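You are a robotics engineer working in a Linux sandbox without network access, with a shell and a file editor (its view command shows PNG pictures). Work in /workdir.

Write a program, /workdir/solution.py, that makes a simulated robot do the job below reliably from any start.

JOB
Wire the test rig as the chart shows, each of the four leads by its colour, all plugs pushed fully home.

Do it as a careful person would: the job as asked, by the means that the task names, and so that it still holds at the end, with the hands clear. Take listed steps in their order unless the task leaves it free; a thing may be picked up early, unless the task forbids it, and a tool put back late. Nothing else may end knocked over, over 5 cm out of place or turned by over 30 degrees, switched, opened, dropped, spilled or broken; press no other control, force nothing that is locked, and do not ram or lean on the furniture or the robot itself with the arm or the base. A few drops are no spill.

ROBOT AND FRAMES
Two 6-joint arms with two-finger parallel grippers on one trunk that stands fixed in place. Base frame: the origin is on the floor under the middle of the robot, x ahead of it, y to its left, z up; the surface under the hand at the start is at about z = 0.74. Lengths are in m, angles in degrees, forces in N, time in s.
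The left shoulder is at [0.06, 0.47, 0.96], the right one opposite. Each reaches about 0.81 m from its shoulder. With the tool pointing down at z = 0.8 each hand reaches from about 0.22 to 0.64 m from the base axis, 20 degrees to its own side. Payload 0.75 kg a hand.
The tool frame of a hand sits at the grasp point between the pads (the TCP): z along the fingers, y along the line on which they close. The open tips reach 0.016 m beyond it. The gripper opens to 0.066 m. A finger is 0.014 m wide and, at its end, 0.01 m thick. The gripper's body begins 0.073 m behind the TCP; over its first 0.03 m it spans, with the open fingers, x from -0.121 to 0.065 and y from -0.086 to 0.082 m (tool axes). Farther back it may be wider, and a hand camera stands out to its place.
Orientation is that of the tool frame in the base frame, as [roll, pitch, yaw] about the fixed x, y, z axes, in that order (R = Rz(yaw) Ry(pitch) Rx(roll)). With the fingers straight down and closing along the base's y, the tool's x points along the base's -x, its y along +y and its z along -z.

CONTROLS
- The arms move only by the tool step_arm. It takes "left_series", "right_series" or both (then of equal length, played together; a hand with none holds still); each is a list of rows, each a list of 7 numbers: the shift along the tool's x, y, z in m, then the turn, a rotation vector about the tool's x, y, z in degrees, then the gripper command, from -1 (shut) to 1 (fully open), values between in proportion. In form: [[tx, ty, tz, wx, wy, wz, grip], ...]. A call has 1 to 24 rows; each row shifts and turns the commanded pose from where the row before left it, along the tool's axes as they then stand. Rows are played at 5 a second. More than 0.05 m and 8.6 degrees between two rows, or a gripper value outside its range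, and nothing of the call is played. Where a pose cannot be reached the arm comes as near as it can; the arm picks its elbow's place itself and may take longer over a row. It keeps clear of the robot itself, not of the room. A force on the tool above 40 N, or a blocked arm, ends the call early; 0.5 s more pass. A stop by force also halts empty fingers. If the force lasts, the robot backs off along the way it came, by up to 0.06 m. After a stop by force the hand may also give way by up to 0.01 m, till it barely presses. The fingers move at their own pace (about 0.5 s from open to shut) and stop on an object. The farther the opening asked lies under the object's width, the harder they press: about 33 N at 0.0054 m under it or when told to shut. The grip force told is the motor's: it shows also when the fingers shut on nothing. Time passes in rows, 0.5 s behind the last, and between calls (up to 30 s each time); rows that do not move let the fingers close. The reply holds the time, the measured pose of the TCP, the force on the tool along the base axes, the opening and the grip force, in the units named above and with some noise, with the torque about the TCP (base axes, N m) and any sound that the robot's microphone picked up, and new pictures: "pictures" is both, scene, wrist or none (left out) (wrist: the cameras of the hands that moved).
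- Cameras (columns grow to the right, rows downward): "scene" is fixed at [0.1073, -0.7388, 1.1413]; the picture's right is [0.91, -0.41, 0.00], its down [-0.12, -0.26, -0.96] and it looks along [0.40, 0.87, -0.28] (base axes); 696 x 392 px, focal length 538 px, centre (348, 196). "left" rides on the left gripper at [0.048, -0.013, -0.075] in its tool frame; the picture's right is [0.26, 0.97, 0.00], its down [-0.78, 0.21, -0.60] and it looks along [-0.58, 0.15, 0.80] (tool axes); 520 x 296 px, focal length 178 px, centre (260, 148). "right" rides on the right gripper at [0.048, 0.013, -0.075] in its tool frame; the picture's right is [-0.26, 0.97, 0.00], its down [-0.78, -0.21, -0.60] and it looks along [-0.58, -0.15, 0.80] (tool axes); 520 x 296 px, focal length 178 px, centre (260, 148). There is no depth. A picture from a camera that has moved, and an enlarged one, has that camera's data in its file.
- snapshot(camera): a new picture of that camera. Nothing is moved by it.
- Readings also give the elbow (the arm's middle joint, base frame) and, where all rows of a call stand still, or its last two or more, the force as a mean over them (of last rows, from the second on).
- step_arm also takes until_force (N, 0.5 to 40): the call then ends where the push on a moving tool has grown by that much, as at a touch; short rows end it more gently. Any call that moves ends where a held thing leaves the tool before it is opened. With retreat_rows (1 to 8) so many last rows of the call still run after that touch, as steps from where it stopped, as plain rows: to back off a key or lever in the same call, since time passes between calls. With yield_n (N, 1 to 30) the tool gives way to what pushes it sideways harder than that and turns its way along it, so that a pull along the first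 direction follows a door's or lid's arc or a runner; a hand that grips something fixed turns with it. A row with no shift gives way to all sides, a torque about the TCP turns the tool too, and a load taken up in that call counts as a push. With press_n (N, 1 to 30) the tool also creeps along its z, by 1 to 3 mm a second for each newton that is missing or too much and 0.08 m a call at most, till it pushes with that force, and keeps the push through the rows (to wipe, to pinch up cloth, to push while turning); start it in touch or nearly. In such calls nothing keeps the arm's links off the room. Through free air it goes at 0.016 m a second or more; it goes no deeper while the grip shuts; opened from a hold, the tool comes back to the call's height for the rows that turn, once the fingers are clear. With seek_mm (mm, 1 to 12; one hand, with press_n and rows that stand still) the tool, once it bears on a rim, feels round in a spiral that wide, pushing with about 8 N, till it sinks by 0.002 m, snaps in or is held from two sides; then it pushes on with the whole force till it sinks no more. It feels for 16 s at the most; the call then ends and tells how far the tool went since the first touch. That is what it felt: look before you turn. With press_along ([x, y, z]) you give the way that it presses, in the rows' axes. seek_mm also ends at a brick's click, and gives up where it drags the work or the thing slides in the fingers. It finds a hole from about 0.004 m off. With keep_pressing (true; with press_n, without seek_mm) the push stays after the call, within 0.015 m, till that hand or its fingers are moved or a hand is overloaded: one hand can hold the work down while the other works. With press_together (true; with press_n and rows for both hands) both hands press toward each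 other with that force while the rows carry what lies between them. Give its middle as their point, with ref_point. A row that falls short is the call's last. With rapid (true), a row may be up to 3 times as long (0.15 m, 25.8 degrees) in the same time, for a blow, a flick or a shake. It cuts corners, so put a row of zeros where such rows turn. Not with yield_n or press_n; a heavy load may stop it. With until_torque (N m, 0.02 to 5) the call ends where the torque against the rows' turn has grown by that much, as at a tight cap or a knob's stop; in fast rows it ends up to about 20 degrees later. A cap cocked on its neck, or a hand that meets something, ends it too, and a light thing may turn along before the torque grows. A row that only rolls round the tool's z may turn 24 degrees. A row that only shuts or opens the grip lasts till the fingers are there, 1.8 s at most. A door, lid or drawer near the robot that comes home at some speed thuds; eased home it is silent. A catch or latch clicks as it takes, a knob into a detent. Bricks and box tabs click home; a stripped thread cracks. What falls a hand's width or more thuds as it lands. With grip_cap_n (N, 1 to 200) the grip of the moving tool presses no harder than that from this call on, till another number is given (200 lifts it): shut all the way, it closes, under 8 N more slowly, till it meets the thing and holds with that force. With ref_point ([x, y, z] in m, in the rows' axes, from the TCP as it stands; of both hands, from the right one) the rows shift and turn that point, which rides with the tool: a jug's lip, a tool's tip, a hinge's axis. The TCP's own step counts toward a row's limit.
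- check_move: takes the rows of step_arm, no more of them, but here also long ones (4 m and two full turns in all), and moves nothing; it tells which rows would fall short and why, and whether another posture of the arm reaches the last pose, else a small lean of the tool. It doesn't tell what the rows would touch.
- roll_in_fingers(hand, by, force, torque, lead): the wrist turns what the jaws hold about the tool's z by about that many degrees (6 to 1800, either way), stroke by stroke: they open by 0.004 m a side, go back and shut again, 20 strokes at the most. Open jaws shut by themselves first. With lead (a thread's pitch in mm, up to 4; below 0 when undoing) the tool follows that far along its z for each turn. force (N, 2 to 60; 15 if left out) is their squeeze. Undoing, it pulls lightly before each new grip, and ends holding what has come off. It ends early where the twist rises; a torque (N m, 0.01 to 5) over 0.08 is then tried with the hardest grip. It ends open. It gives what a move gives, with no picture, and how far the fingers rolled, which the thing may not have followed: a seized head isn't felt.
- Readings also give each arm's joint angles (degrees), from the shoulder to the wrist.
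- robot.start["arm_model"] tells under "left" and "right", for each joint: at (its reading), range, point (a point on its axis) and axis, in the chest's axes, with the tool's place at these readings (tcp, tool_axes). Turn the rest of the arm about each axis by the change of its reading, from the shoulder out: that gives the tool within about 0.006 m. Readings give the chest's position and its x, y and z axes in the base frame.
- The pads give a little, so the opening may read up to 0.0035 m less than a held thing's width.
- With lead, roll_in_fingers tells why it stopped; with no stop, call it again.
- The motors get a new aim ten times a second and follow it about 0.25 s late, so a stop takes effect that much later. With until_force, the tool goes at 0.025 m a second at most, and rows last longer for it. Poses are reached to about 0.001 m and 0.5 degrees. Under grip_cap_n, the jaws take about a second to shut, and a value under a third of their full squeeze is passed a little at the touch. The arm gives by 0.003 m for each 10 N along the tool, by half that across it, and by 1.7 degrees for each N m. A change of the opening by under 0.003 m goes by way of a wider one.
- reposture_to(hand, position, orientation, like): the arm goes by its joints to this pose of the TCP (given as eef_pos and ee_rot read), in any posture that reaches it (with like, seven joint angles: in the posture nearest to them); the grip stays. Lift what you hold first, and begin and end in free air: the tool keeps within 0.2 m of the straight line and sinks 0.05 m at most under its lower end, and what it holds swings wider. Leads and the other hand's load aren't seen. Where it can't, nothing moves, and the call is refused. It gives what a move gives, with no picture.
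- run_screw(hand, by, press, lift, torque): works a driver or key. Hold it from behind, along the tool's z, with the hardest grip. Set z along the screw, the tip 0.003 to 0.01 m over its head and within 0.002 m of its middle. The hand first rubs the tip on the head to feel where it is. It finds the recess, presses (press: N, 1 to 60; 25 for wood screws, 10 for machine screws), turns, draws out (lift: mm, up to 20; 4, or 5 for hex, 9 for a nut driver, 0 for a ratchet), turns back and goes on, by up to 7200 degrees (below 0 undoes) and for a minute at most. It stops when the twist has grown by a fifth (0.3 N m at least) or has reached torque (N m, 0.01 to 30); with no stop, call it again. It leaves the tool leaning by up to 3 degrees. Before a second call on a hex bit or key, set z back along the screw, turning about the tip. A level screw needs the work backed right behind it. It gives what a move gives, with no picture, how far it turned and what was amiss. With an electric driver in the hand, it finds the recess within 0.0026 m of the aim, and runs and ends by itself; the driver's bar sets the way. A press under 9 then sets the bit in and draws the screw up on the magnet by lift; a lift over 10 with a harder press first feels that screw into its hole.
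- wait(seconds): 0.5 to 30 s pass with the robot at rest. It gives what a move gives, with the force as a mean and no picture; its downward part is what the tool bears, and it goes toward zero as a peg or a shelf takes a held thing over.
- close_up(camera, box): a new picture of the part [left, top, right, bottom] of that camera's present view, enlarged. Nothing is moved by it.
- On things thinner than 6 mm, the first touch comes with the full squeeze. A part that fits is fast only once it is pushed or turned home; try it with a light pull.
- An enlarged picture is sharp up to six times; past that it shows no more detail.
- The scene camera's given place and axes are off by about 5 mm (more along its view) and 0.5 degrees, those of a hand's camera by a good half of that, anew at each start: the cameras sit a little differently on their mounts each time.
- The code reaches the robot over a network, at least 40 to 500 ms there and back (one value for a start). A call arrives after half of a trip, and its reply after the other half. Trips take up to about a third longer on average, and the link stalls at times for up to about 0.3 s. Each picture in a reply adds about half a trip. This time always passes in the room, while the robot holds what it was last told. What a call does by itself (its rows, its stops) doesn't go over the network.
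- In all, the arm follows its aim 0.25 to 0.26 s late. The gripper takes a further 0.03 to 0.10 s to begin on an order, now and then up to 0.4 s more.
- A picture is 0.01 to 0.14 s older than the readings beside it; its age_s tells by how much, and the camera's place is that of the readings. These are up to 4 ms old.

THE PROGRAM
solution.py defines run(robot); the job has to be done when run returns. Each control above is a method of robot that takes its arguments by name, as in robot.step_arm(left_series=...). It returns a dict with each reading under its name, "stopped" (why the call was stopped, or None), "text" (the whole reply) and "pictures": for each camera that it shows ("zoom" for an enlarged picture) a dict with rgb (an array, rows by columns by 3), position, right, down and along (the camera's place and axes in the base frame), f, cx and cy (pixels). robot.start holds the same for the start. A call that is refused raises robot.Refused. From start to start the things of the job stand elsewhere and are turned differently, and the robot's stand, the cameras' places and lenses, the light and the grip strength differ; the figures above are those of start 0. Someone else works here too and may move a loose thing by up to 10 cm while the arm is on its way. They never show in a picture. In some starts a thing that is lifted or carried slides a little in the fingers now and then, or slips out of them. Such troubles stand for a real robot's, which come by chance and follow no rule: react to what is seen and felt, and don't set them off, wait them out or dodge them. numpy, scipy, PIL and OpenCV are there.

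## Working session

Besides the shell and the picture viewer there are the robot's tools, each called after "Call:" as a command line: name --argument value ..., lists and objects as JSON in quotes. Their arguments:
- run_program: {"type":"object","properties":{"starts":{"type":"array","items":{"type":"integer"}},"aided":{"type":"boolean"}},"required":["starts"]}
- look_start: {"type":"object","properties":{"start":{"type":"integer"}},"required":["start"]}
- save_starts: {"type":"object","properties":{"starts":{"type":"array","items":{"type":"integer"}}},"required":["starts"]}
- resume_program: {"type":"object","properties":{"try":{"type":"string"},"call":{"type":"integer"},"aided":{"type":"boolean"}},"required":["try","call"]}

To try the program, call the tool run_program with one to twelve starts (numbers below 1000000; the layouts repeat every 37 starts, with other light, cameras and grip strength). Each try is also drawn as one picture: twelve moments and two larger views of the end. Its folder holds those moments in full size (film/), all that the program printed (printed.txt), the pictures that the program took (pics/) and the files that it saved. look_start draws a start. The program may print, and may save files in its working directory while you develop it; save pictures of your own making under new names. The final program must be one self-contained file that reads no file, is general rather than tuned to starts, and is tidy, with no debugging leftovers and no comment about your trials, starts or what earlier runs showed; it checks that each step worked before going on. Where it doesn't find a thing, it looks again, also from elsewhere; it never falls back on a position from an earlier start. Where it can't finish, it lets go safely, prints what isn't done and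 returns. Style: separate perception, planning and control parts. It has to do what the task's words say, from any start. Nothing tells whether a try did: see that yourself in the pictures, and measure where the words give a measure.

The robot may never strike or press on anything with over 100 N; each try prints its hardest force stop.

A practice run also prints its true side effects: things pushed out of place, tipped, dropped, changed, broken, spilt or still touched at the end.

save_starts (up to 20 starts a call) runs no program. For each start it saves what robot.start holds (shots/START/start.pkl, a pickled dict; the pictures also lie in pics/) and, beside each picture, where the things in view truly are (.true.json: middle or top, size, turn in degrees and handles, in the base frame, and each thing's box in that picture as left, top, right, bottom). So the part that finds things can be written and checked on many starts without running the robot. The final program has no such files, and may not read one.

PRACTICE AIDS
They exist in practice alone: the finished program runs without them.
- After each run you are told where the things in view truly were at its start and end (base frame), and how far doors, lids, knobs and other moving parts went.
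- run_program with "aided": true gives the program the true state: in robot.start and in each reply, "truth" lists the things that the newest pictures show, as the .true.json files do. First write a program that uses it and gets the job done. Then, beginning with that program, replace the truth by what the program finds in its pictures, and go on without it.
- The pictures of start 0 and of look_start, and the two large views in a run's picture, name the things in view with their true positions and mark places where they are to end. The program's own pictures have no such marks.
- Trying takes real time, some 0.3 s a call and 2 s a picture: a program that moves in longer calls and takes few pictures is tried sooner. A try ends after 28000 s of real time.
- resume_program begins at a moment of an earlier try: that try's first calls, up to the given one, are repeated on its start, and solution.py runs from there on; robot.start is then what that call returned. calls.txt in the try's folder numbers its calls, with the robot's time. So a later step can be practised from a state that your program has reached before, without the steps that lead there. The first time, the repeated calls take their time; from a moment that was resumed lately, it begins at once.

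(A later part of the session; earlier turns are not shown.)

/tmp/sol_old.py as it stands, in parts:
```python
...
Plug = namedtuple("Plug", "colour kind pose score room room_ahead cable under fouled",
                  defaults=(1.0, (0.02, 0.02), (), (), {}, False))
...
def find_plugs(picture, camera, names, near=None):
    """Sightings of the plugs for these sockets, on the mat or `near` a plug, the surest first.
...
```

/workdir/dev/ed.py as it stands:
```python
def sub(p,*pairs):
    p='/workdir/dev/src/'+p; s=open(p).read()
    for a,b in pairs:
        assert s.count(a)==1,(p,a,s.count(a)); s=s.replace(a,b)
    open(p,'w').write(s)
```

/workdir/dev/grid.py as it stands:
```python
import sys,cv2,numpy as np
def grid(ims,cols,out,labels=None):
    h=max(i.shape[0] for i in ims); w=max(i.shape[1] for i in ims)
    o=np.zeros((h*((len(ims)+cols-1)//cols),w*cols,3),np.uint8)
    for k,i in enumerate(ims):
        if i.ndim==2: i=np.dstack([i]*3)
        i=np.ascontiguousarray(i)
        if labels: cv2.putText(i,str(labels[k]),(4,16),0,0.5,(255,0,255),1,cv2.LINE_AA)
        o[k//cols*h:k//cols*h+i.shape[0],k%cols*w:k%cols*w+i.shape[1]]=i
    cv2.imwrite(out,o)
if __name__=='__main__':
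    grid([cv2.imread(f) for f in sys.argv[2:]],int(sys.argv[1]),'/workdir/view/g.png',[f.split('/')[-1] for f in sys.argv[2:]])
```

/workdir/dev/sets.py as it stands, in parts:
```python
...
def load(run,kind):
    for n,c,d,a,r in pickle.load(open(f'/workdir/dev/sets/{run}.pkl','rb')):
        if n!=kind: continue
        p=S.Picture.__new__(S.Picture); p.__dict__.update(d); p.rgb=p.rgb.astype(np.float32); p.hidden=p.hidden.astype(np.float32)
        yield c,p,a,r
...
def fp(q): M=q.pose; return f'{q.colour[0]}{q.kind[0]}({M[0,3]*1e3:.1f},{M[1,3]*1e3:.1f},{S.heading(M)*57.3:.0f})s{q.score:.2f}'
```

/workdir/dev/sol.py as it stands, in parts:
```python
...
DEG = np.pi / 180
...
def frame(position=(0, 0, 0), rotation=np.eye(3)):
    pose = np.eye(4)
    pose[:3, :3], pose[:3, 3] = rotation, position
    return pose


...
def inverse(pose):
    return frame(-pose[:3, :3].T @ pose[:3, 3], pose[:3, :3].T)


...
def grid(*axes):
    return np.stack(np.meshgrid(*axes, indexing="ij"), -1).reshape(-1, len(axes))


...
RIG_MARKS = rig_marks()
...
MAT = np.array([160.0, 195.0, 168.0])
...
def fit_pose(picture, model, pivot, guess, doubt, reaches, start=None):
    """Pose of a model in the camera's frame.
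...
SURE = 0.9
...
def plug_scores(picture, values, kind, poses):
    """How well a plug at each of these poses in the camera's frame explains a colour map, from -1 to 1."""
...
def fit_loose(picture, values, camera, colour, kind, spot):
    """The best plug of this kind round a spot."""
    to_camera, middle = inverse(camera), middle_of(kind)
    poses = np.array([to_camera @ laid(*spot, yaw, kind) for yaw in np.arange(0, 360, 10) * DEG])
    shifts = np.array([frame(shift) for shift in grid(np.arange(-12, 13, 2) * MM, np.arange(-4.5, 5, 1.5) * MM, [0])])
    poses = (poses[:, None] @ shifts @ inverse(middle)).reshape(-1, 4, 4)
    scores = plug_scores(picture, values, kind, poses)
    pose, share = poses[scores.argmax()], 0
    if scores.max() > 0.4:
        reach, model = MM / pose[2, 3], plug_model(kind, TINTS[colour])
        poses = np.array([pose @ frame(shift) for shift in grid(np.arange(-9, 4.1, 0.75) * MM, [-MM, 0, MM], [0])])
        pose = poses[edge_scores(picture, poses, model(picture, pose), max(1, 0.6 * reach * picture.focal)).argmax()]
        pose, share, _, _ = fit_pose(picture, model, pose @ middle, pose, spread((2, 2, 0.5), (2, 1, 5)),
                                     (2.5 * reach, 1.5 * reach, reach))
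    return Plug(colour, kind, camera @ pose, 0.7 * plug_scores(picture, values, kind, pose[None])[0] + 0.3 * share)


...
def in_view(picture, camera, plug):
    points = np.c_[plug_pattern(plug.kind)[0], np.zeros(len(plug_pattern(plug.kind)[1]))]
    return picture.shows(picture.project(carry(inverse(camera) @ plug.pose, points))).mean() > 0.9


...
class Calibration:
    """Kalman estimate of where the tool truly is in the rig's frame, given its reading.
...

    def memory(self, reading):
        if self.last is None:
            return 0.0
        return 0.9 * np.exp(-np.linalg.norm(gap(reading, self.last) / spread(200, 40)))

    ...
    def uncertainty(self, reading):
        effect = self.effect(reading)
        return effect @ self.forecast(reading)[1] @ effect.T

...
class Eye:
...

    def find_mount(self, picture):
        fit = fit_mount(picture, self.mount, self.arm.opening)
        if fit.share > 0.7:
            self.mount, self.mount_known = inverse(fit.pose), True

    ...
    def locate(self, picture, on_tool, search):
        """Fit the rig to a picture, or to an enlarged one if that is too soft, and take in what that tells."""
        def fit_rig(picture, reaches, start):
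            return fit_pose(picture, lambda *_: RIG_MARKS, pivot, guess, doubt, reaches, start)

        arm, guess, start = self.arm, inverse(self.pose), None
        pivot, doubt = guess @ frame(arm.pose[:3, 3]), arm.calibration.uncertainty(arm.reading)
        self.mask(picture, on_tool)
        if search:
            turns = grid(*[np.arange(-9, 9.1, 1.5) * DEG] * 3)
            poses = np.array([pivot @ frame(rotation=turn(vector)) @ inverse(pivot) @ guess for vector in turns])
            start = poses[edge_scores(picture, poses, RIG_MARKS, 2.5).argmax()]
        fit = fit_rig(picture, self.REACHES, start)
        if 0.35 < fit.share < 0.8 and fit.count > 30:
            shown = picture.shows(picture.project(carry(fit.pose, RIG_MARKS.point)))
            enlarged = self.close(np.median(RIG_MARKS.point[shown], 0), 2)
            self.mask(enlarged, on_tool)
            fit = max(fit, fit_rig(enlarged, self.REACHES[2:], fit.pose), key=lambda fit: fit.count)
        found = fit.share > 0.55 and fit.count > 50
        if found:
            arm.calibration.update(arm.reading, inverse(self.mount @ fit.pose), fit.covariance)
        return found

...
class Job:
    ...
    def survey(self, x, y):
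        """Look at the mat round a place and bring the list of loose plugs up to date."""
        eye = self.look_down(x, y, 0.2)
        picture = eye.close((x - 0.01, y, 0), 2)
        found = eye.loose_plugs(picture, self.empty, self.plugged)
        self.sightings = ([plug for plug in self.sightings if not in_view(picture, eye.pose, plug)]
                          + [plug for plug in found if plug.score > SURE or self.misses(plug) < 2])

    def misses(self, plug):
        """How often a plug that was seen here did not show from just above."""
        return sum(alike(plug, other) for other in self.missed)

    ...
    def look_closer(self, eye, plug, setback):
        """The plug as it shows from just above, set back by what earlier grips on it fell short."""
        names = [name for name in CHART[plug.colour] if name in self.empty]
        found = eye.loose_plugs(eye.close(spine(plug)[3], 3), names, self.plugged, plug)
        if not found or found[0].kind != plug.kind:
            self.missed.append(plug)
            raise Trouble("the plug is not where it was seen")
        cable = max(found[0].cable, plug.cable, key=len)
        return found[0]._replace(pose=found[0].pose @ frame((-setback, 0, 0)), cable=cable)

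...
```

View /workdir/view/g.png

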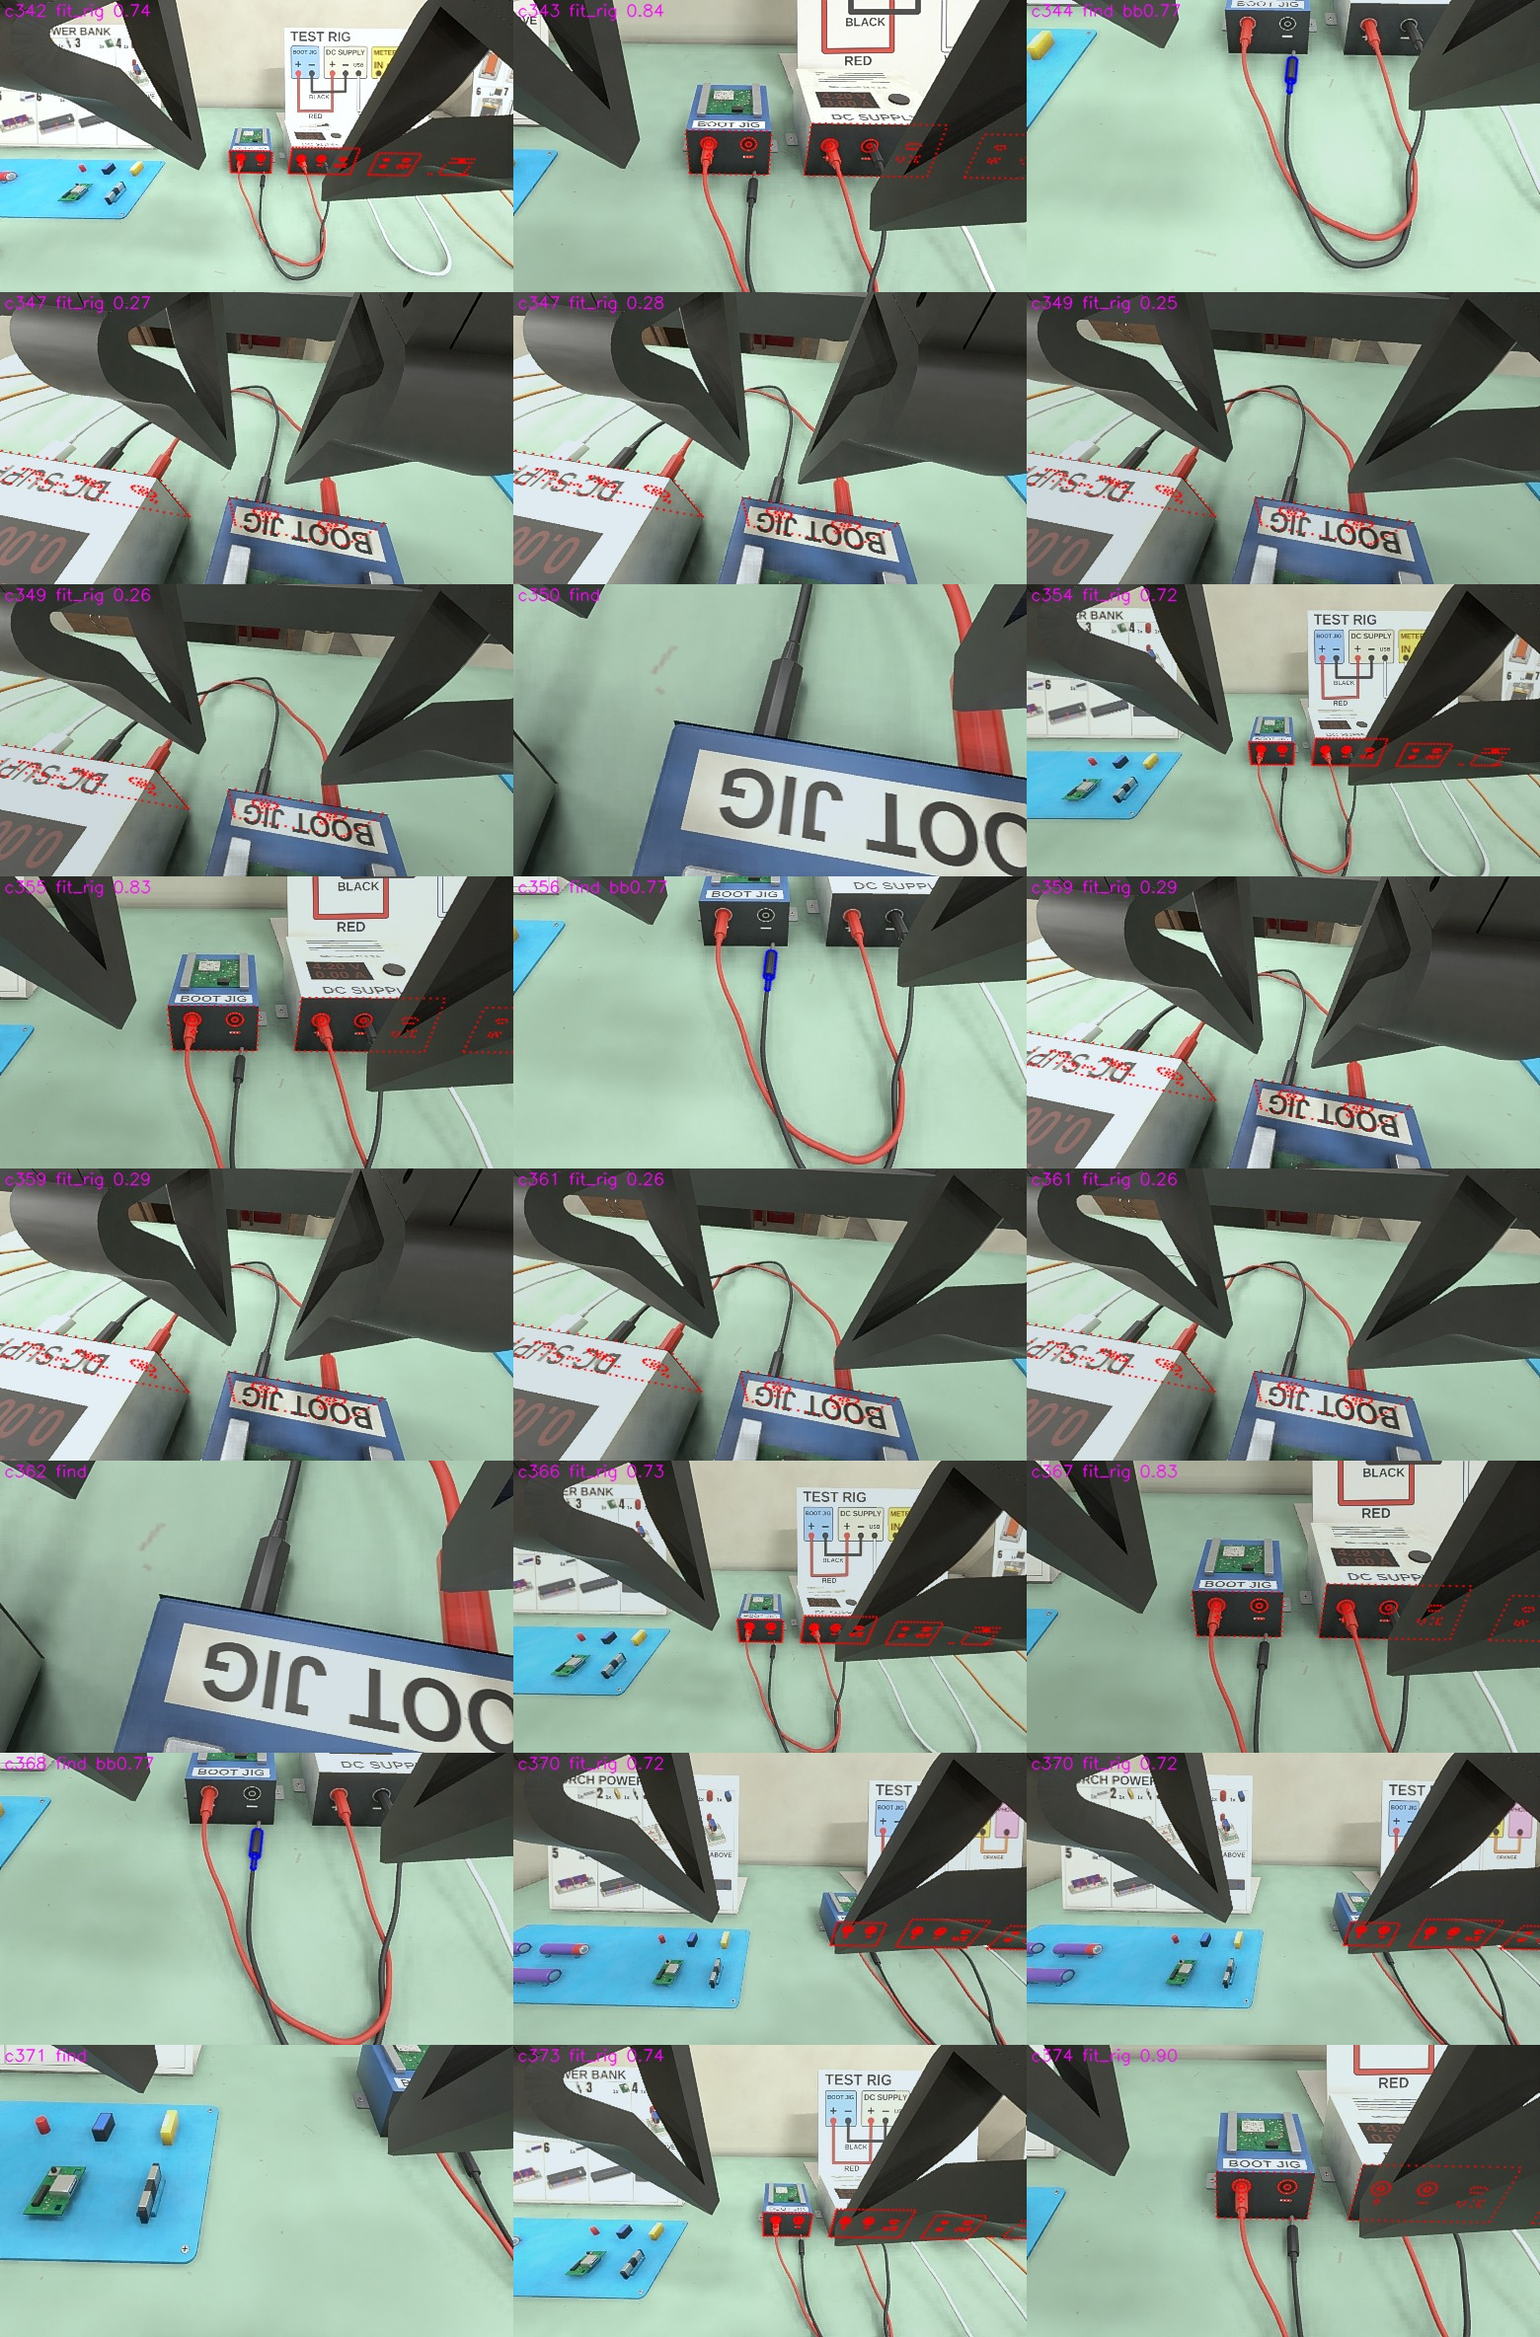

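```bash
cd /workdir; cat dev/ed.py; cat dev/t23.py | head -40; ls dev/sets | head -40; cat dev/src/d_silhouette.py; python - <<'E'
import cv2,glob,numpy as np
for r,c in [('037_start245','left'),('043_start1086','right'),('043_start1069','left'),('043_start1076','left'),('043_start1073','right')]:
    fs=sorted(glob.glob(f'runs/{r}/pics/*_{c}.png'))[1:40]
    v=[np.percentile(cv2.imread(f)[10:70,200:340].reshape(-1,3),60,axis=0)[::-1] for f in fs]
    print(r,np.percentile(v,[30,90],axis=0).round().tolist())
E
```

```text
def sub(p,*pairs):
    p='/workdir/dev/src/'+p; s=open(p).read()
    for a,b in pairs:
        assert s.count(a)==1,(p,a,s.count(a)); s=s.replace(a,b)
    open(p,'w').write(s)
from sets import *
import types,glob,os
O=types.ModuleType('O'); exec(open('/tmp/sol_old.py').read(),O.__dict__)
n=0
for f in sorted(glob.glob('sets/03*.pkl')+glob.glob('sets/029*.pkl')):
  run=os.path.basename(f)[:-4]
  for c,p,a,r in load(run,'find_plugs'):
    if not r: continue
    maps=S.colour_maps(p)
    for t in r:
        q=S.Plug(*t)
        if q.score<0.8: continue
        n+=1
        for st in (S.GRIPPED,(-7,S.SHAPES[q.kind].nose+4)):
            o,w=O.room_beside(p,maps,a[0],q,st),S.room_beside(p,maps,a[0],q,st)
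            if np.abs(np.array(o)-w).max()>0.0025 and (st is S.GRIPPED or min(o)<0.0015): print(run,c,int(p.focal),fp(q),'grip' if st is S.GRIPPED else 'nose',np.round(np.array(o)*1e3),np.round(np.array(w)*1e3))
print(n)
022_start0.pkl
022_start12.pkl
022_start17.pkl
022_start2.pkl
022_start24.pkl
022_start32.pkl
022_start7.pkl
022_start9.pkl
030_start89.pkl
032_start113.pkl
032_start163.pkl
036_start223.pkl
036_start232.pkl
036_start235.pkl
lo_037_start238.pkl
lo_037_start239.pkl
lo_037_start240.pkl
lo_037_start241.pkl
lo_037_start242.pkl
lo_037_start243.pkl
lo_037_start244.pkl
lo_037_start245.pkl
lo_037_start246.pkl
lo_037_start247.pkl
lo_037_start248.pkl
lo_037_start250.pkl
lo_043_start1016.pkl
lo_043_start1037.pkl
lo_043_start1061.pkl
lo_043_start1069.pkl
lo_043_start1073.pkl
lo_043_start1076.pkl
lo_043_start1085.pkl
lo_043_start1086.pkl
lo_043_start251.pkl
lo_043_start252.pkl
lo_043_start253.pkl
lo_043_start254.pkl
loc_043_start1086.pkl
def silhouette_marks(picture, pose, corners, tint, covers=(), pitch=0.7):
    """Marks along the outline of a convex solid, where none of the solids in `covers` lies."""
    def hull(solid):
        pixels = picture.project(carry(pose, solid)).astype(np.float32)
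        order = cv2.convexHull(pixels, returnPoints=False)[:, 0]
        return solid[order], pixels[order]

    eye, ring, sides = inverse(pose)[:3, 3], hull(corners)[0], []
    for start, end in zip(ring, np.roll(ring, -1, 0)):
        side = unit(np.cross(unit(end - start), start - eye))
        side *= np.sign(side @ (start - corners.mean(0)))
        if np.linalg.norm(end - start) > MM:
            sides.append(edge(start / MM, end / MM, side, tint, pitch=pitch))
    marks = joined(sides)
    for solid in covers:
        marks = pick(marks, ~inside(hull(solid)[1], picture.project(carry(pose, marks.point + 0.3 * MM * marks.side))))
    return marks


def inside(polygon, points):
    """Which points lie in a convex polygon."""
    sides, offsets = np.roll(polygon, -1, 0) - polygon, points[:, None] - polygon
    cross = sides[:, 0] * offsets[..., 1] - sides[:, 1] * offsets[..., 0]
    return (cross >= 0).all(1) | (cross <= 0).all(1)


def fit_mount(picture, mount, opening):
    """The camera's place on the gripper, from the outline of the fingertips."""
    solids = finger_solids(opening)

    def model(picture, pose):
        marks = joined([silhouette_marks(picture, pose, solid, BRIGHT, pitch=1.0) for solid in solids[:2]])
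        return pick(marks, marks.point[:, 2] > -15 * MM)

    guess = inverse(mount)
    poses = np.array([guess @ frame(shift) for shift in grid(*[np.arange(-9, 9.1, 1.5) * MM] * 3)])
    start = poses[edge_scores(picture, poses, model(picture, guess), 0.008 * picture.focal).argmax()]
    return fit_pose(picture, model, guess, guess, spread(5, 0.2), (0.025, 0.015, 0.008, 0.004), start)


def plug_model(kind, tint, with_pin=False):
    """The outline of a plug's body and sleeve, and of a banana plug's pin if that is asked for."""
    body, nose, sleeve = PLUG_SOLIDS[kind]

    def model(picture, pose):
        tail = silhouette_marks(picture, pose, sleeve, tint, [body])
        covers = [sleeve, nose] if tint == TINTS["white"] and not with_pin else [sleeve]
        parts = [silhouette_marks(picture, pose, body, tint, covers), pick(tail, np.abs(tail.along[:, 0]) > 0.9)]
        if with_pin and kind == "banana":
            parts.append(silhouette_marks(picture, pose, nose, METAL, [body], pitch=0.4))
        return joined(parts)

    return model


def middle_of(kind):
    return frame((-SHAPES[kind].length / 2 * MM, 0, 0))


def fit_held(picture, guess, kind, colour, search):
    """A plug between the fingers, near the pose `guess` in the camera's frame; it may have slid far if `search`."""
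    middle, start = middle_of(kind), None
    if search:
        steps = grid(np.arange(-10, 10.1), [0], np.arange(-5, 5.1, 0.5), [0], np.arange(-30, 31, 3), [0]) * spread(1, 1)
        poses = np.array([guess @ middle @ nudge(step) @ inverse(middle) for step in steps])
        start = poses[edge_scores(picture, poses, plug_model(kind, TINTS[colour], True)(picture, guess), 2.0).argmax()]
    model = plug_model(kind, ANY if colour == "black" else TINTS[colour], True)
    return fit_pose(picture, model, guess @ middle, guess, spread((4, 0.5, 2.5), (1, 8, 1)),
                    (0.025, 0.015, 0.01, 0.005), start)


def fit_seated(picture, camera, name):
    """How far the plug in a socket stands out from home; None if the socket holds no plug of its lead."""
    kind, home = SOCKETS[name].kind, inverse(camera) @ socket_pose(name)
    outline = plug_model(kind, TINTS[COLOUR_OF[name]])

    def against_mat(picture, pose):
        marks = outline(picture, pose)
        rays = carry(camera @ pose, marks.point) - camera[:3, 3]
        return pick(marks, camera[0, 3] - rays[:, 0] / rays[:, 2] * camera[2, 3] < -1.5 * MM)

    model = against_mat if COLOUR_OF[name] == "black" else outline
    if len(model(picture, home).point) < 10:
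        return None
    poses = np.array([home @ flat(-out * MM, 0, 0, yaw * DEG)
                      for out, yaw in grid(np.arange(0, SHAPES[kind].nose, 0.5), np.arange(-8, 9, 2))])
    guess = poses[edge_scores(picture, poses, model(picture, home), 1.5).argmax()]
    fit = fit_pose(picture, model, guess, guess, spread((3, 0.7, 0.3), (1, 1, 2)), (0.012, 0.008, 0.004))
    return -(camera @ fit.pose)[0, 3] if fit.share > 0.6 else None
037_start245 [[255.0, 255.0, 255.0], [255.0, 255.0, 255.0]]
043_start1086 [[157.0, 177.0, 141.0], [216.0, 248.0, 206.0]]
043_start1069 [[128.0, 153.0, 123.0], [218.0, 255.0, 220.0]]
043_start1076 [[180.0, 212.0, 180.0], [230.0, 255.0, 233.0]]
043_start1073 [[182.0, 205.0, 165.0], [231.0, 254.0, 210.0]]
```

```bash
cd /workdir/dev; cp sol.py /tmp/sol_old.py; python - <<'E'
from ed import sub
sub('k_kinematics.py',
('''    def memory(self, reading):
''','''    def doubted(self):
        """The same estimate, trusted as little as at first."""
        fresh = Calibration(self.kinematics, self.rig)
        fresh.state, fresh.last = self.state, self.last
        return fresh

    def memory(self, reading):
'''))
sub('n_eye.py',
('''        """Fit the rig to a picture, or to an enlarged one if that is too soft, and take in what that tells."""
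        def fit_rig(picture, reaches, start):
            return fit_pose(picture, lambda *_: RIG_MARKS, pivot, guess, doubt, reaches, start)

        arm, guess, start = self.arm, inverse(self.pose), None
        pivot, doubt = guess @ frame(arm.pose[:3, 3]), arm.calibration.uncertainty(arm.reading)
''','''        """Fit the rig to a picture, or to an enlarged one if that is too soft, and take in what that tells.

        If the rig fits clearly better with less trust in the calibration, that trust is given up.
        """
        def fit_rig(picture, calibration, reaches, start):
            doubt = calibration.uncertainty(arm.reading)
            return fit_pose(picture, lambda *_: RIG_MARKS, guess @ frame(arm.pose[:3, 3]), guess, doubt, reaches, start)

        arm, guess, start = self.arm, inverse(self.pose), None
'''),
('''            turns = grid(*[np.arange(-9, 9.1, 1.5) * DEG] * 3)
''','''            pivot, turns = guess @ frame(arm.pose[:3, 3]), grid(*[np.arange(-9, 9.1, 1.5) * DEG] * 3)
'''),
('''        fit = fit_rig(picture, self.REACHES, start)
''','''        fit = fit_rig(picture, arm.calibration, self.REACHES, start)
        if fit.share < 0.8:
            freer = fit_rig(picture, arm.calibration.doubted(), self.REACHES, start)
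            if freer.share > 0.65 and freer.count > max(1.1 * fit.count + 3, 50):
                arm.calibration, fit = arm.calibration.doubted(), freer
'''),
('''fit_rig(enlarged, self.REACHES[2:], fit.pose), key=lambda fit: fit.count)''','''fit_rig(enlarged, arm.calibration, self.REACHES[2:], fit.pose), key=lambda fit: fit.count)'''),
('''    def find_mount(self, picture):
''','''    def dazzled(self, colour):
        """Whether the mat is so overexposed that a lead of this colour may not show on it."""
        return colour in ("white", "orange") and (MAT / self.gains)[::2].max() > 235

    def find_mount(self, picture):
'''))
sub('n_eye.py',
('''            return fit_pose(picture, lambda *_: RIG_MARKS, guess @ frame(arm.pose[:3, 3]), guess, doubt, reaches, start)

        arm, guess, start = self.arm, inverse(self.pose), None
''','''            return fit_pose(picture, lambda *_: RIG_MARKS, pivot, guess, doubt, reaches, start)

        arm, guess, start = self.arm, inverse(self.pose), None
        pivot = guess @ frame(arm.pose[:3, 3])
'''),
('''pivot, turns = guess @ frame(arm.pose[:3, 3]), grid(''','turns = grid('))
sub('z_job.py',
('''        self.sightings = ([plug for plug in self.sightings if not in_view(picture, eye.pose, plug)]
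                          + [plug for plug in found if plug.score > SURE or self.misses(plug) < 2])
''','''        kept = [plug for plug in self.sightings if eye.dazzled(plug.colour) or not in_view(picture, eye.pose, plug)]
        self.sightings = kept + [plug for plug in found if plug.score > SURE or self.misses(plug) < 2]
'''),
('''        if not found or found[0].kind != plug.kind:
''','''        if eye.dazzled(plug.colour):
            found.append(plug)
        if not found or found[0].kind != plug.kind:
'''))
sub('e_plugs.py',
('''    """The best plug of this kind round a spot."""
''','''    """The best plug of this kind round a spot; in doubt, the one that points at the devices."""
'''),
('''    scores = plug_scores(picture, values, kind, poses)
    pose, share = poses[scores.argmax()], 0
''','''    scores = plug_scores(picture, values, kind, poses)
    pose, share = poses[(scores + 0.05 * (camera @ poses)[:, 0, 0]).argmax()], 0
'''))
E
cd ..; python dev/mk.py; cat dev/sets.py; OMP_NUM_THREADS=1 python dev/dump.py 043_start1061 | tail -1
```

```text
import sys,pickle; sys.path.insert(0,'/workdir/dev')
import numpy as np, cv2, build; build.build(); import sol as S
from grid import grid
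np.set_printoptions(precision=1,suppress=True,linewidth=200)
def load(run,kind):
    for n,c,d,a,r in pickle.load(open(f'/workdir/dev/sets/{run}.pkl','rb')):
        if n!=kind: continue
        p=S.Picture.__new__(S.Picture); p.__dict__.update(d); p.rgb=p.rgb.astype(np.float32); p.hidden=p.hidden.astype(np.float32)
        yield c,p,a,r
def draw(p,items,tag):
    a=(255*(p.rgb.clip(0,255)/255)**.8).astype(np.uint8)[:,:,::-1].copy()
    for pose,pts,col in items:
        for u in p.project(S.carry(pose,pts)):
            if np.abs(u).max()<5000: cv2.circle(a,tuple(np.round((u-.5)*8).astype(int).tolist()),4,col,-1,cv2.LINE_AA,3)
    a=np.ascontiguousarray(a[::-1,::-1]); cv2.putText(a,tag,(4,16),0,.55,(255,0,255),1,cv2.LINE_AA); return cv2.resize(a,(520,296))
def outl(p,g,q): return (g@q.pose,S.joined([S.silhouette_marks(p,g@q.pose,s,S.ANY,pitch=2) for s in S.PLUG_SOLIDS[q.kind][:2]]).point,(255,0,0))
def fp(q): M=q.pose; return f'{q.colour[0]}{q.kind[0]}({M[0,3]*1e3:.1f},{M[1,3]*1e3:.1f},{S.heading(M)*57.3:.0f})s{q.score:.2f}'
32
```

```bash
cd /workdir/dev; cat > t26.py <<'E'
from sets import *
import types,glob,os
O=types.ModuleType('O'); exec(open('/tmp/sol_old.py').read(),O.__dict__)
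n=0
for f in sorted(glob.glob('sets/0[34]*.pkl')):
  run=os.path.basename(f)[:-4]
  for c,p,a,r in load(run,'find_plugs'):
    if not r: continue
    def conv(M): 
        b=list(a); 
        if len(b)>2 and b[2] is not None: b[2]=M.Plug(*b[2])
        return b
    o=[fp(q) for q in O.find_plugs(p,*conv(O))]; w=[fp(q) for q in S.find_plugs(p,*conv(S))]; n+=1
    if o!=w: print(run,c,[x for x in o if x not in w],'->',[x for x in w if x not in o])
print(n)
E
OMP_NUM_THREADS=1 timeout 560 python t26.py
```

```text
030_start89 95 ['bb(-61.6,149.2,-179)s0.63'] -> []
032_start163 9 ['ww(-103.8,-150.2,22)s0.63'] -> ['ww(-103.8,-150.3,23)s0.62']
032_start163 157 ['ww(-101.4,-143.1,43)s0.63'] -> []
032_start163 202 ['ww(-102.1,-142.9,43)s0.62'] -> []
036_start223 5 ['bb(-74.4,3.1,9)s0.66'] -> ['bb(-73.0,3.3,9)s0.68']
036_start223 171 ['ow(-61.9,-280.8,39)s0.57'] -> ['ow(-58.7,-285.5,29)s0.58']
043_start1061 344 ['bb(-42.8,121.7,175)s0.77'] -> ['bb(-15.2,119.3,-5)s0.85']
043_start1061 356 ['bb(-42.9,121.9,175)s0.77'] -> ['bb(-15.1,119.5,-5)s0.94']
043_start1061 368 ['bb(-43.3,122.1,175)s0.77'] -> ['bb(-15.2,119.5,-6)s0.94']
043_start1061 375 ['bb(-43.0,121.8,175)s0.77'] -> ['bb(-15.2,119.3,-5)s0.93']
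043_start1061 379 ['bb(-42.7,122.1,175)s0.77'] -> ['bb(-15.3,119.5,-6)s0.94']
113
```

Call:
run_program --starts '[245,1086,1061,255,256,257,258,224]'

```text
start 245: the program ran to its end; ended at 1027 s after 750 calls; force stops 0; side effects: none; picture: runs/044_start245/film.png
truly, at the start (base frame, m): red test lead middle [0.277, 0.275, 0.743]; red banana plug middle [0.373, 0.337, 0.745], turned -73.0 degrees; red banana plug middle [0.391, 0.276, 0.745], turned -73.0 degrees; black test lead middle [0.28, 0.173, 0.743]; black banana plug middle [0.379, 0.229, 0.745], turned -77.0 degrees; black banana plug middle [0.394, 0.167, 0.745], turned -77.0 degrees; white test lead middle [0.282, 0.083, 0.742]; white wide plug middle [0.391, 0.102, 0.744], turned -97.0 degrees; white narrow plug middle [0.383, 0.038, 0.743], turned -97.0 degrees; orange test lead middle [0.371, -0.004, 0.742]; orange wide plug middle [0.478, 0.026, 0.744], turned -91.0 degrees; orange narrow plug middle [0.476, -0.038, 0.743], turned -91.0 degrees; small mid-frame middle [0.421, -0.286, 0.754], turned -90.0 degrees; black contact bar middle [0.435, 0.59, 0.751], turned -90.0 degrees; yellow torch module middle [0.5, 0.59, 0.751], turned -90.0 degrees; pocketed screen frame middle [0.421, -0.378, 0.754], turned -90.0 degrees
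truly, at the end (base frame, m): red test lead middle [0.389, 0.316, 0.761]; red banana plug middle [0.494, 0.375, 0.78], turned -90.0 degrees; red banana plug middle [0.494, 0.254, 0.78], turned -90.0 degrees; black test lead middle [0.389, 0.275, 0.762]; black banana plug middle [0.494, 0.335, 0.78], turned -90.0 degrees; black banana plug middle [0.494, 0.214, 0.78], turned -90.0 degrees; white test lead middle [0.355, 0.152, 0.753]; white wide plug middle [0.492, 0.17, 0.78], turned -90.0 degrees; white narrow plug middle [0.388, 0.039, 0.743], turned -130.0 degrees; orange test lead middle [0.39, -0.012, 0.761]; orange wide plug middle [0.492, 0.044, 0.78], turned -90.0 degrees; orange narrow plug middle [0.492, -0.065, 0.78], turned -90.0 degrees; pocketed screen frame middle [0.421, -0.378, 0.754], turned -90.0 degrees; small mid-frame middle [0.421, -0.286, 0.754], turned -90.0 degrees; black contact bar middle [0.435, 0.59, 0.751], turned -90.0 degrees; yellow torch module middle [0.5, 0.59, 0.751], turned -90.0 degrees
METER IN: no hand reaches the plug
METER IN: no hand reaches the plug
METER IN: no hand reaches the plug
METER IN: no hand reaches the plug
METER IN: no hand reaches the plug
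Not done: METER IN

start 1086: the program ran to its end; ended at 441 s after 395 calls; force stops 0; side effects: none; picture: runs/044_start1086/film.png
truly, at the start (base frame, m): red test lead middle [0.246, 0.189, 0.743]; red banana plug middle [0.359, 0.203, 0.745], turned -99.0 degrees; red banana plug middle [0.349, 0.14, 0.745], turned -99.0 degrees; black test lead middle [0.234, -0.008, 0.743]; black banana plug middle [0.319, 0.068, 0.745], turned -64.0 degrees; black banana plug middle [0.347, 0.01, 0.745], turned -64.0 degrees; white test lead middle [0.226, -0.093, 0.742]; white wide plug middle [0.325, -0.042, 0.744], turned -80.0 degrees; white narrow plug middle [0.336, -0.105, 0.743], turned -80.0 degrees; orange test lead middle [0.321, -0.218, 0.742]; orange wide plug middle [0.432, -0.218, 0.744], turned -107.0 degrees; orange narrow plug middle [0.413, -0.279, 0.743], turned -107.0 degrees; small mid-frame middle [0.371, -0.436, 0.754], turned -90.0 degrees
truly, at the end (base frame, m): red test lead middle [0.339, 0.164, 0.761]; red banana plug middle [0.444, 0.225, 0.78], turned -90.0 degrees; red banana plug middle [0.444, 0.104, 0.78], turned -90.0 degrees; black test lead middle [0.339, 0.123, 0.762]; black banana plug middle [0.444, 0.185, 0.78], turned -90.0 degrees; black banana plug middle [0.444, 0.064, 0.78], turned -90.0 degrees; white test lead middle [0.339, -0.022, 0.762]; white wide plug middle [0.443, 0.02, 0.78], turned -90.0 degrees; white narrow plug middle [0.442, -0.066, 0.78], turned -90.0 degrees; orange test lead middle [0.34, -0.159, 0.762]; orange wide plug middle [0.442, -0.106, 0.78], turned -90.0 degrees; orange narrow plug middle [0.442, -0.215, 0.779], turned -90.0 degrees; small mid-frame middle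 [0.371, -0.436, 0.754], turned -90.0 degrees; black contact bar middle [0.385, 0.44, 0.751], turned -90.0 degrees; pocketed screen frame middle [0.371, -0.528, 0.754], turned -90.0 degrees; green charger board middle [0.385, 0.51, 0.755], turned -90.0 degrees
All eight plugs are home.

start 1061: the program ran to its end; ended at 508 s after 408 calls; force stops 0; side effects: none; picture: runs/044_start1061/film.png
truly, at the start (base frame, m): red test lead middle [0.268, 0.237, 0.744]; red banana plug middle [0.382, 0.23, 0.745], turned -112.0 degrees; red banana plug middle [0.36, 0.169, 0.745], turned -109.0 degrees; black test lead middle [0.365, 0.256, 0.743]; black banana plug middle [0.481, 0.246, 0.745], turned -111.0 degrees; black banana plug middle [0.454, 0.187, 0.745], turned -111.0 degrees; white test lead middle [0.32, 0.037, 0.742]; white wide plug middle [0.431, 0.048, 0.744], turned -101.0 degrees; white narrow plug middle [0.418, -0.015, 0.743], turned -101.0 degrees; orange test lead middle [0.318, -0.126, 0.742]; orange wide plug middle [0.426, -0.1, 0.744], turned -93.0 degrees; orange narrow plug middle [0.422, -0.163, 0.743], turned -93.0 degrees; black contact bar middle [0.435, 0.49, 0.751], turned -90.0 degrees; small mid-frame middle [0.421, -0.386, 0.754], turned -90.0 degrees
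truly, at the end (base frame, m): red test lead middle [0.391, 0.201, 0.762]; red banana plug middle [0.494, 0.275, 0.78], turned -90.0 degrees; red banana plug middle [0.494, 0.154, 0.78], turned -90.0 degrees; black test lead middle [0.389, 0.183, 0.763]; black banana plug middle [0.494, 0.235, 0.78], turned -90.0 degrees; black banana plug middle [0.494, 0.114, 0.78], turned -90.0 degrees; white test lead middle [0.389, 0.026, 0.762]; white wide plug middle [0.493, 0.07, 0.78], turned -90.0 degrees; white narrow plug middle [0.492, -0.016, 0.78], turned -90.0 degrees; orange test lead middle [0.39, -0.11, 0.762]; orange wide plug middle [0.493, -0.056, 0.78], turned -90.0 degrees; orange narrow plug middle [0.492, -0.165, 0.78], turned -90.0 degrees; small mid-frame middle [0.421, -0.386, 0.754], turned -90.0 degrees; pocketed screen frame middle [0.421, -0.478, 0.754], turned -90.0 degrees; yellow-banded battery middle [0.567, -0.386, 0.753], turned -90.0 degrees; blue back cover middle [0.571, -0.478, 0.755], turned -90.0 degrees
All eight plugs are home.

start 255: the program ran to its end; ended at 459 s after 373 calls; force stops 0; side effects: none; picture: runs/044_start255/film.png
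truly, at the start (base frame, m): red test lead middle [0.359, 0.267, 0.743]; red banana plug middle [0.446, 0.341, 0.745], turned -66.0 degrees; red banana plug middle [0.472, 0.283, 0.745], turned -66.0 degrees; black test lead middle [0.304, 0.138, 0.743]; black banana plug middle [0.418, 0.142, 0.745], turned -104.0 degrees; black banana plug middle [0.402, 0.08, 0.745], turned -104.0 degrees; white test lead middle [0.34, -0.027, 0.742]; white wide plug middle [0.445, 0.008, 0.744], turned -89.0 degrees; white narrow plug middle [0.446, -0.056, 0.743], turned -89.0 degrees; orange test lead middle [0.303, -0.215, 0.742]; orange wide plug middle [0.369, -0.126, 0.744], turned -53.0 degrees; orange narrow plug middle [0.407, -0.177, 0.743], turned -53.0 degrees; small mid-frame middle [0.421, -0.386, 0.754], turned -90.0 degrees; black contact bar middle [0.435, 0.49, 0.751], turned -90.0 degrees; yellow-banded battery middle [0.567, -0.386, 0.753], turned -90.0 degrees; pocketed screen frame middle [0.421, -0.478, 0.754], turned -90.0 degrees
truly, at the end (base frame, m): red test lead middle [0.388, 0.213, 0.762]; red banana plug middle [0.494, 0.275, 0.78], turned -90.0 degrees; red banana plug middle [0.494, 0.154, 0.78], turned -90.0 degrees; black test lead middle [0.389, 0.175, 0.761]; black banana plug middle [0.494, 0.235, 0.78], turned -90.0 degrees; black banana plug middle [0.494, 0.114, 0.78], turned -90.0 degrees; white test lead middle [0.389, 0.028, 0.761]; white wide plug middle [0.493, 0.07, 0.78], turned -90.0 degrees; white narrow plug middle [0.492, -0.016, 0.78], turned -90.0 degrees; orange test lead middle [0.39, -0.111, 0.762]; orange wide plug middle [0.493, -0.056, 0.78], turned -90.0 degrees; orange narrow plug middle [0.492, -0.165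, 0.78], turned -90.0 degrees; small mid-frame middle [0.421, -0.386, 0.754], turned -90.0 degrees; pocketed screen frame middle [0.421, -0.478, 0.754], turned -90.0 degrees; yellow-banded battery middle [0.567, -0.386, 0.753], turned -90.0 degrees; blue back cover middle [0.571, -0.478, 0.755], turned -90.0 degrees
All eight plugs are home.

start 256: the program ran to its end; ended at 564 s after 410 calls; force stops 0; side effects: none; picture: runs/044_start256/film.png
truly, at the start (base frame, m): red test lead middle [0.339, 0.235, 0.743]; red banana plug middle [0.434, 0.296, 0.745], turned -74.0 degrees; red banana plug middle [0.454, 0.235, 0.745], turned -76.0 degrees; black test lead middle [0.296, 0.194, 0.744]; black banana plug middle [0.407, 0.189, 0.745], turned -109.0 degrees; black banana plug middle [0.39, 0.118, 0.745], turned -118.0 degrees; white test lead middle [0.313, -0.087, 0.742]; white wide plug middle [0.398, -0.017, 0.744], turned -67.0 degrees; white narrow plug middle [0.423, -0.076, 0.743], turned -67.0 degrees; orange test lead middle [0.261, -0.128, 0.744]; orange wide plug middle [0.37, -0.132, 0.745], turned -109.0 degrees; orange narrow plug middle [0.353, -0.195, 0.743], turned -111.0 degrees; small mid-frame middle [0.421, -0.386, 0.754], turned -90.0 degrees; yellow-banded battery middle [0.567, -0.386, 0.753], turned -90.0 degrees
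truly, at the end (base frame, m): red test lead middle [0.389, 0.216, 0.762]; red banana plug middle [0.494, 0.275, 0.78], turned -90.0 degrees; red banana plug middle [0.494, 0.154, 0.78], turned -90.0 degrees; black test lead middle [0.389, 0.172, 0.761]; black banana plug middle [0.494, 0.235, 0.78], turned -90.0 degrees; black banana plug middle [0.494, 0.114, 0.78], turned -90.0 degrees; white test lead middle [0.389, 0.028, 0.76]; white wide plug middle [0.493, 0.07, 0.78], turned -90.0 degrees; white narrow plug middle [0.492, -0.016, 0.779], turned -90.0 degrees; orange test lead middle [0.39, -0.111, 0.762]; orange wide plug middle [0.493, -0.056, 0.78], turned -90.0 degrees; orange narrow plug middle [0.492, -0.165, 0.78], turned -90.0 degrees; small mid-frame middle [0.421, -0.386, 0.754], turned -90.0 degrees; pocketed screen frame middle [0.421, -0.478, 0.754], turned -90.0 degrees; yellow-banded battery middle [0.567, -0.386, 0.753], turned -90.0 degrees; blue back cover middle [0.571, -0.478, 0.755], turned -90.0 degrees
METER IN: the plug is not in the fingers
All eight plugs are home.

start 257: the program ran to its end; ended at 676 s after 451 calls; force stops 0; side effects: none; picture: runs/044_start257/film.png
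truly, at the start (base frame, m): red test lead middle [0.277, 0.291, 0.743]; red banana plug middle [0.383, 0.25, 0.745], turned -127.0 degrees; red banana plug middle [0.345, 0.199, 0.745], turned -127.0 degrees; black test lead middle [0.347, 0.18, 0.744]; black banana plug middle [0.453, 0.216, 0.745], turned -87.0 degrees; black banana plug middle [0.456, 0.152, 0.745], turned -87.0 degrees; white test lead middle [0.26, 0.047, 0.742]; white wide plug middle [0.36, 0.094, 0.744], turned -82.0 degrees; white narrow plug middle [0.369, 0.03, 0.743], turned -82.0 degrees; orange test lead middle [0.3, -0.165, 0.742]; orange wide plug middle [0.407, -0.136, 0.744], turned -91.0 degrees; orange narrow plug middle [0.406, -0.2, 0.743], turned -91.0 degrees; small mid-frame middle [0.421, -0.386, 0.754], turned -90.0 degrees; black contact bar middle [0.435, 0.49, 0.751], turned -90.0 degrees; yellow-banded battery middle [0.567, -0.386, 0.753], turned -90.0 degrees
truly, at the end (base frame, m): red test lead middle [0.389, 0.214, 0.761]; red banana plug middle [0.494, 0.275, 0.78], turned -90.0 degrees; red banana plug middle [0.494, 0.154, 0.78], turned -90.0 degrees; black test lead middle [0.389, 0.174, 0.762]; black banana plug middle [0.494, 0.235, 0.78], turned -90.0 degrees; black banana plug middle [0.494, 0.114, 0.78], turned -90.0 degrees; white test lead middle [0.389, 0.029, 0.761]; white wide plug middle [0.492, 0.07, 0.78], turned -90.0 degrees; white narrow plug middle [0.492, -0.016, 0.779], turned -90.0 degrees; orange test lead middle [0.39, -0.109, 0.761]; orange wide plug middle [0.492, -0.056, 0.78], turned -90.0 degrees; orange narrow plug middle [0.492, -0.165, 0.78], turned -90.0 degrees; small mid-frame middle [0.421, -0.386, 0.754], turned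 -90.0 degrees; pocketed screen frame middle [0.421, -0.478, 0.754], turned -90.0 degrees; yellow-banded battery middle [0.567, -0.386, 0.753], turned -90.0 degrees; blue back cover middle [0.571, -0.478, 0.755], turned -90.0 degrees
All eight plugs are home.

start 258: the program ran to its end; ended at 440 s after 370 calls; force stops 0; side effects: none; picture: runs/044_start258/film.png
truly, at the start (base frame, m): red test lead middle [0.24, 0.159, 0.743]; red banana plug middle [0.354, 0.165, 0.745], turned -103.0 degrees; red banana plug middle [0.339, 0.103, 0.745], turned -104.0 degrees; black test lead middle [0.332, 0.111, 0.743]; black banana plug middle [0.447, 0.109, 0.745], turned -108.0 degrees; black banana plug middle [0.428, 0.047, 0.745], turned -108.0 degrees; white test lead middle [0.31, -0.032, 0.742]; white wide plug middle [0.42, -0.02, 0.744], turned -100.0 degrees; white narrow plug middle [0.408, -0.083, 0.743], turned -100.0 degrees; orange test lead middle [0.218, -0.154, 0.742]; orange wide plug middle [0.304, -0.088, 0.744], turned -70.0 degrees; orange narrow plug middle [0.328, -0.138, 0.743], turned -65.0 degrees; black contact bar middle [0.435, 0.49, 0.751], turned -90.0 degrees; green charger board middle [0.435, 0.56, 0.755], turned -90.0 degrees
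truly, at the end (base frame, m): red test lead middle [0.389, 0.215, 0.761]; red banana plug middle [0.494, 0.275, 0.78], turned -90.0 degrees; red banana plug middle [0.495, 0.154, 0.78], turned -90.0 degrees; black test lead middle [0.389, 0.176, 0.762]; black banana plug middle [0.494, 0.235, 0.78], turned -90.0 degrees; black banana plug middle [0.494, 0.114, 0.78], turned -90.0 degrees; white test lead middle [0.389, 0.028, 0.761]; white wide plug middle [0.493, 0.07, 0.78], turned -90.0 degrees; white narrow plug middle [0.492, -0.016, 0.78], turned -90.0 degrees; orange test lead middle [0.39, -0.111, 0.762]; orange wide plug middle [0.493, -0.056, 0.78], turned -90.0 degrees; orange narrow plug middle [0.492, -0.165, 0.78], turned -90.0 degrees; small mid-frame middle [0.421, -0.386, 0.754], turned -90.0 degrees; pocketed screen frame middle [0.421, -0.478, 0.754], turned -90.0 degrees; yellow-banded battery middle [0.567, -0.386, 0.753], turned -90.0 degrees; blue back cover middle [0.571, -0.478, 0.755], turned -90.0 degrees
All eight plugs are home.

start 224: the program ran to its end; ended at 508 s after 380 calls; force stops 0; side effects: none; picture: runs/044_start224/film.png
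truly, at the start (base frame, m): red test lead middle [0.287, 0.12, 0.743]; red banana plug middle [0.383, 0.176, 0.745], turned -77.0 degrees; red banana plug middle [0.405, 0.112, 0.745], turned -83.0 degrees; black test lead middle [0.303, 0.143, 0.746]; black banana plug middle [0.398, 0.151, 0.745], turned 106.0 degrees; black banana plug middle [0.405, 0.091, 0.746], turned 59.0 degrees; white test lead middle [0.306, 0.024, 0.742]; white wide plug middle [0.414, 0.009, 0.744], turned -111.0 degrees; white narrow plug middle [0.389, -0.049, 0.743], turned -114.0 degrees; orange test lead middle [0.278, -0.2, 0.742]; orange wide plug middle [0.344, -0.11, 0.744], turned -53.0 degrees; orange narrow plug middle [0.382, -0.162, 0.743], turned -53.0 degrees; black contact bar middle [0.435, 0.49, 0.751], turned -90.0 degrees; yellow torch module middle [0.5, 0.49, 0.751], turned -90.0 degrees; green charger board middle [0.435, 0.56, 0.755], turned -90.0 degrees; blue charge display middle [0.5, 0.55, 0.75], turned -90.0 degrees
truly, at the end (base frame, m): red test lead middle [0.389, 0.215, 0.76]; red banana plug middle [0.494, 0.275, 0.78], turned -90.0 degrees; red banana plug middle [0.494, 0.154, 0.78], turned -90.0 degrees; black test lead middle [0.401, 0.174, 0.767]; black banana plug middle [0.494, 0.235, 0.78], turned 90.0 degrees; black banana plug middle [0.494, 0.114, 0.78], turned 90.0 degrees; white test lead middle [0.389, 0.028, 0.761]; white wide plug middle [0.493, 0.07, 0.78], turned -90.0 degrees; white narrow plug middle [0.492, -0.016, 0.779], turned -90.0 degrees; orange test lead middle [0.39, -0.111, 0.761]; orange wide plug middle [0.493, -0.056, 0.78], turned -90.0 degrees; orange narrow plug middle [0.492, -0.165, 0.779], turned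 -90.0 degrees; small mid-frame middle [0.421, -0.386, 0.754], turned -90.0 degrees; pocketed screen frame middle [0.421, -0.478, 0.754], turned -90.0 degrees; yellow-banded battery middle [0.567, -0.386, 0.753], turned -90.0 degrees; blue back cover middle [0.571, -0.478, 0.755], turned -90.0 degrees
All eight plugs are home.
```

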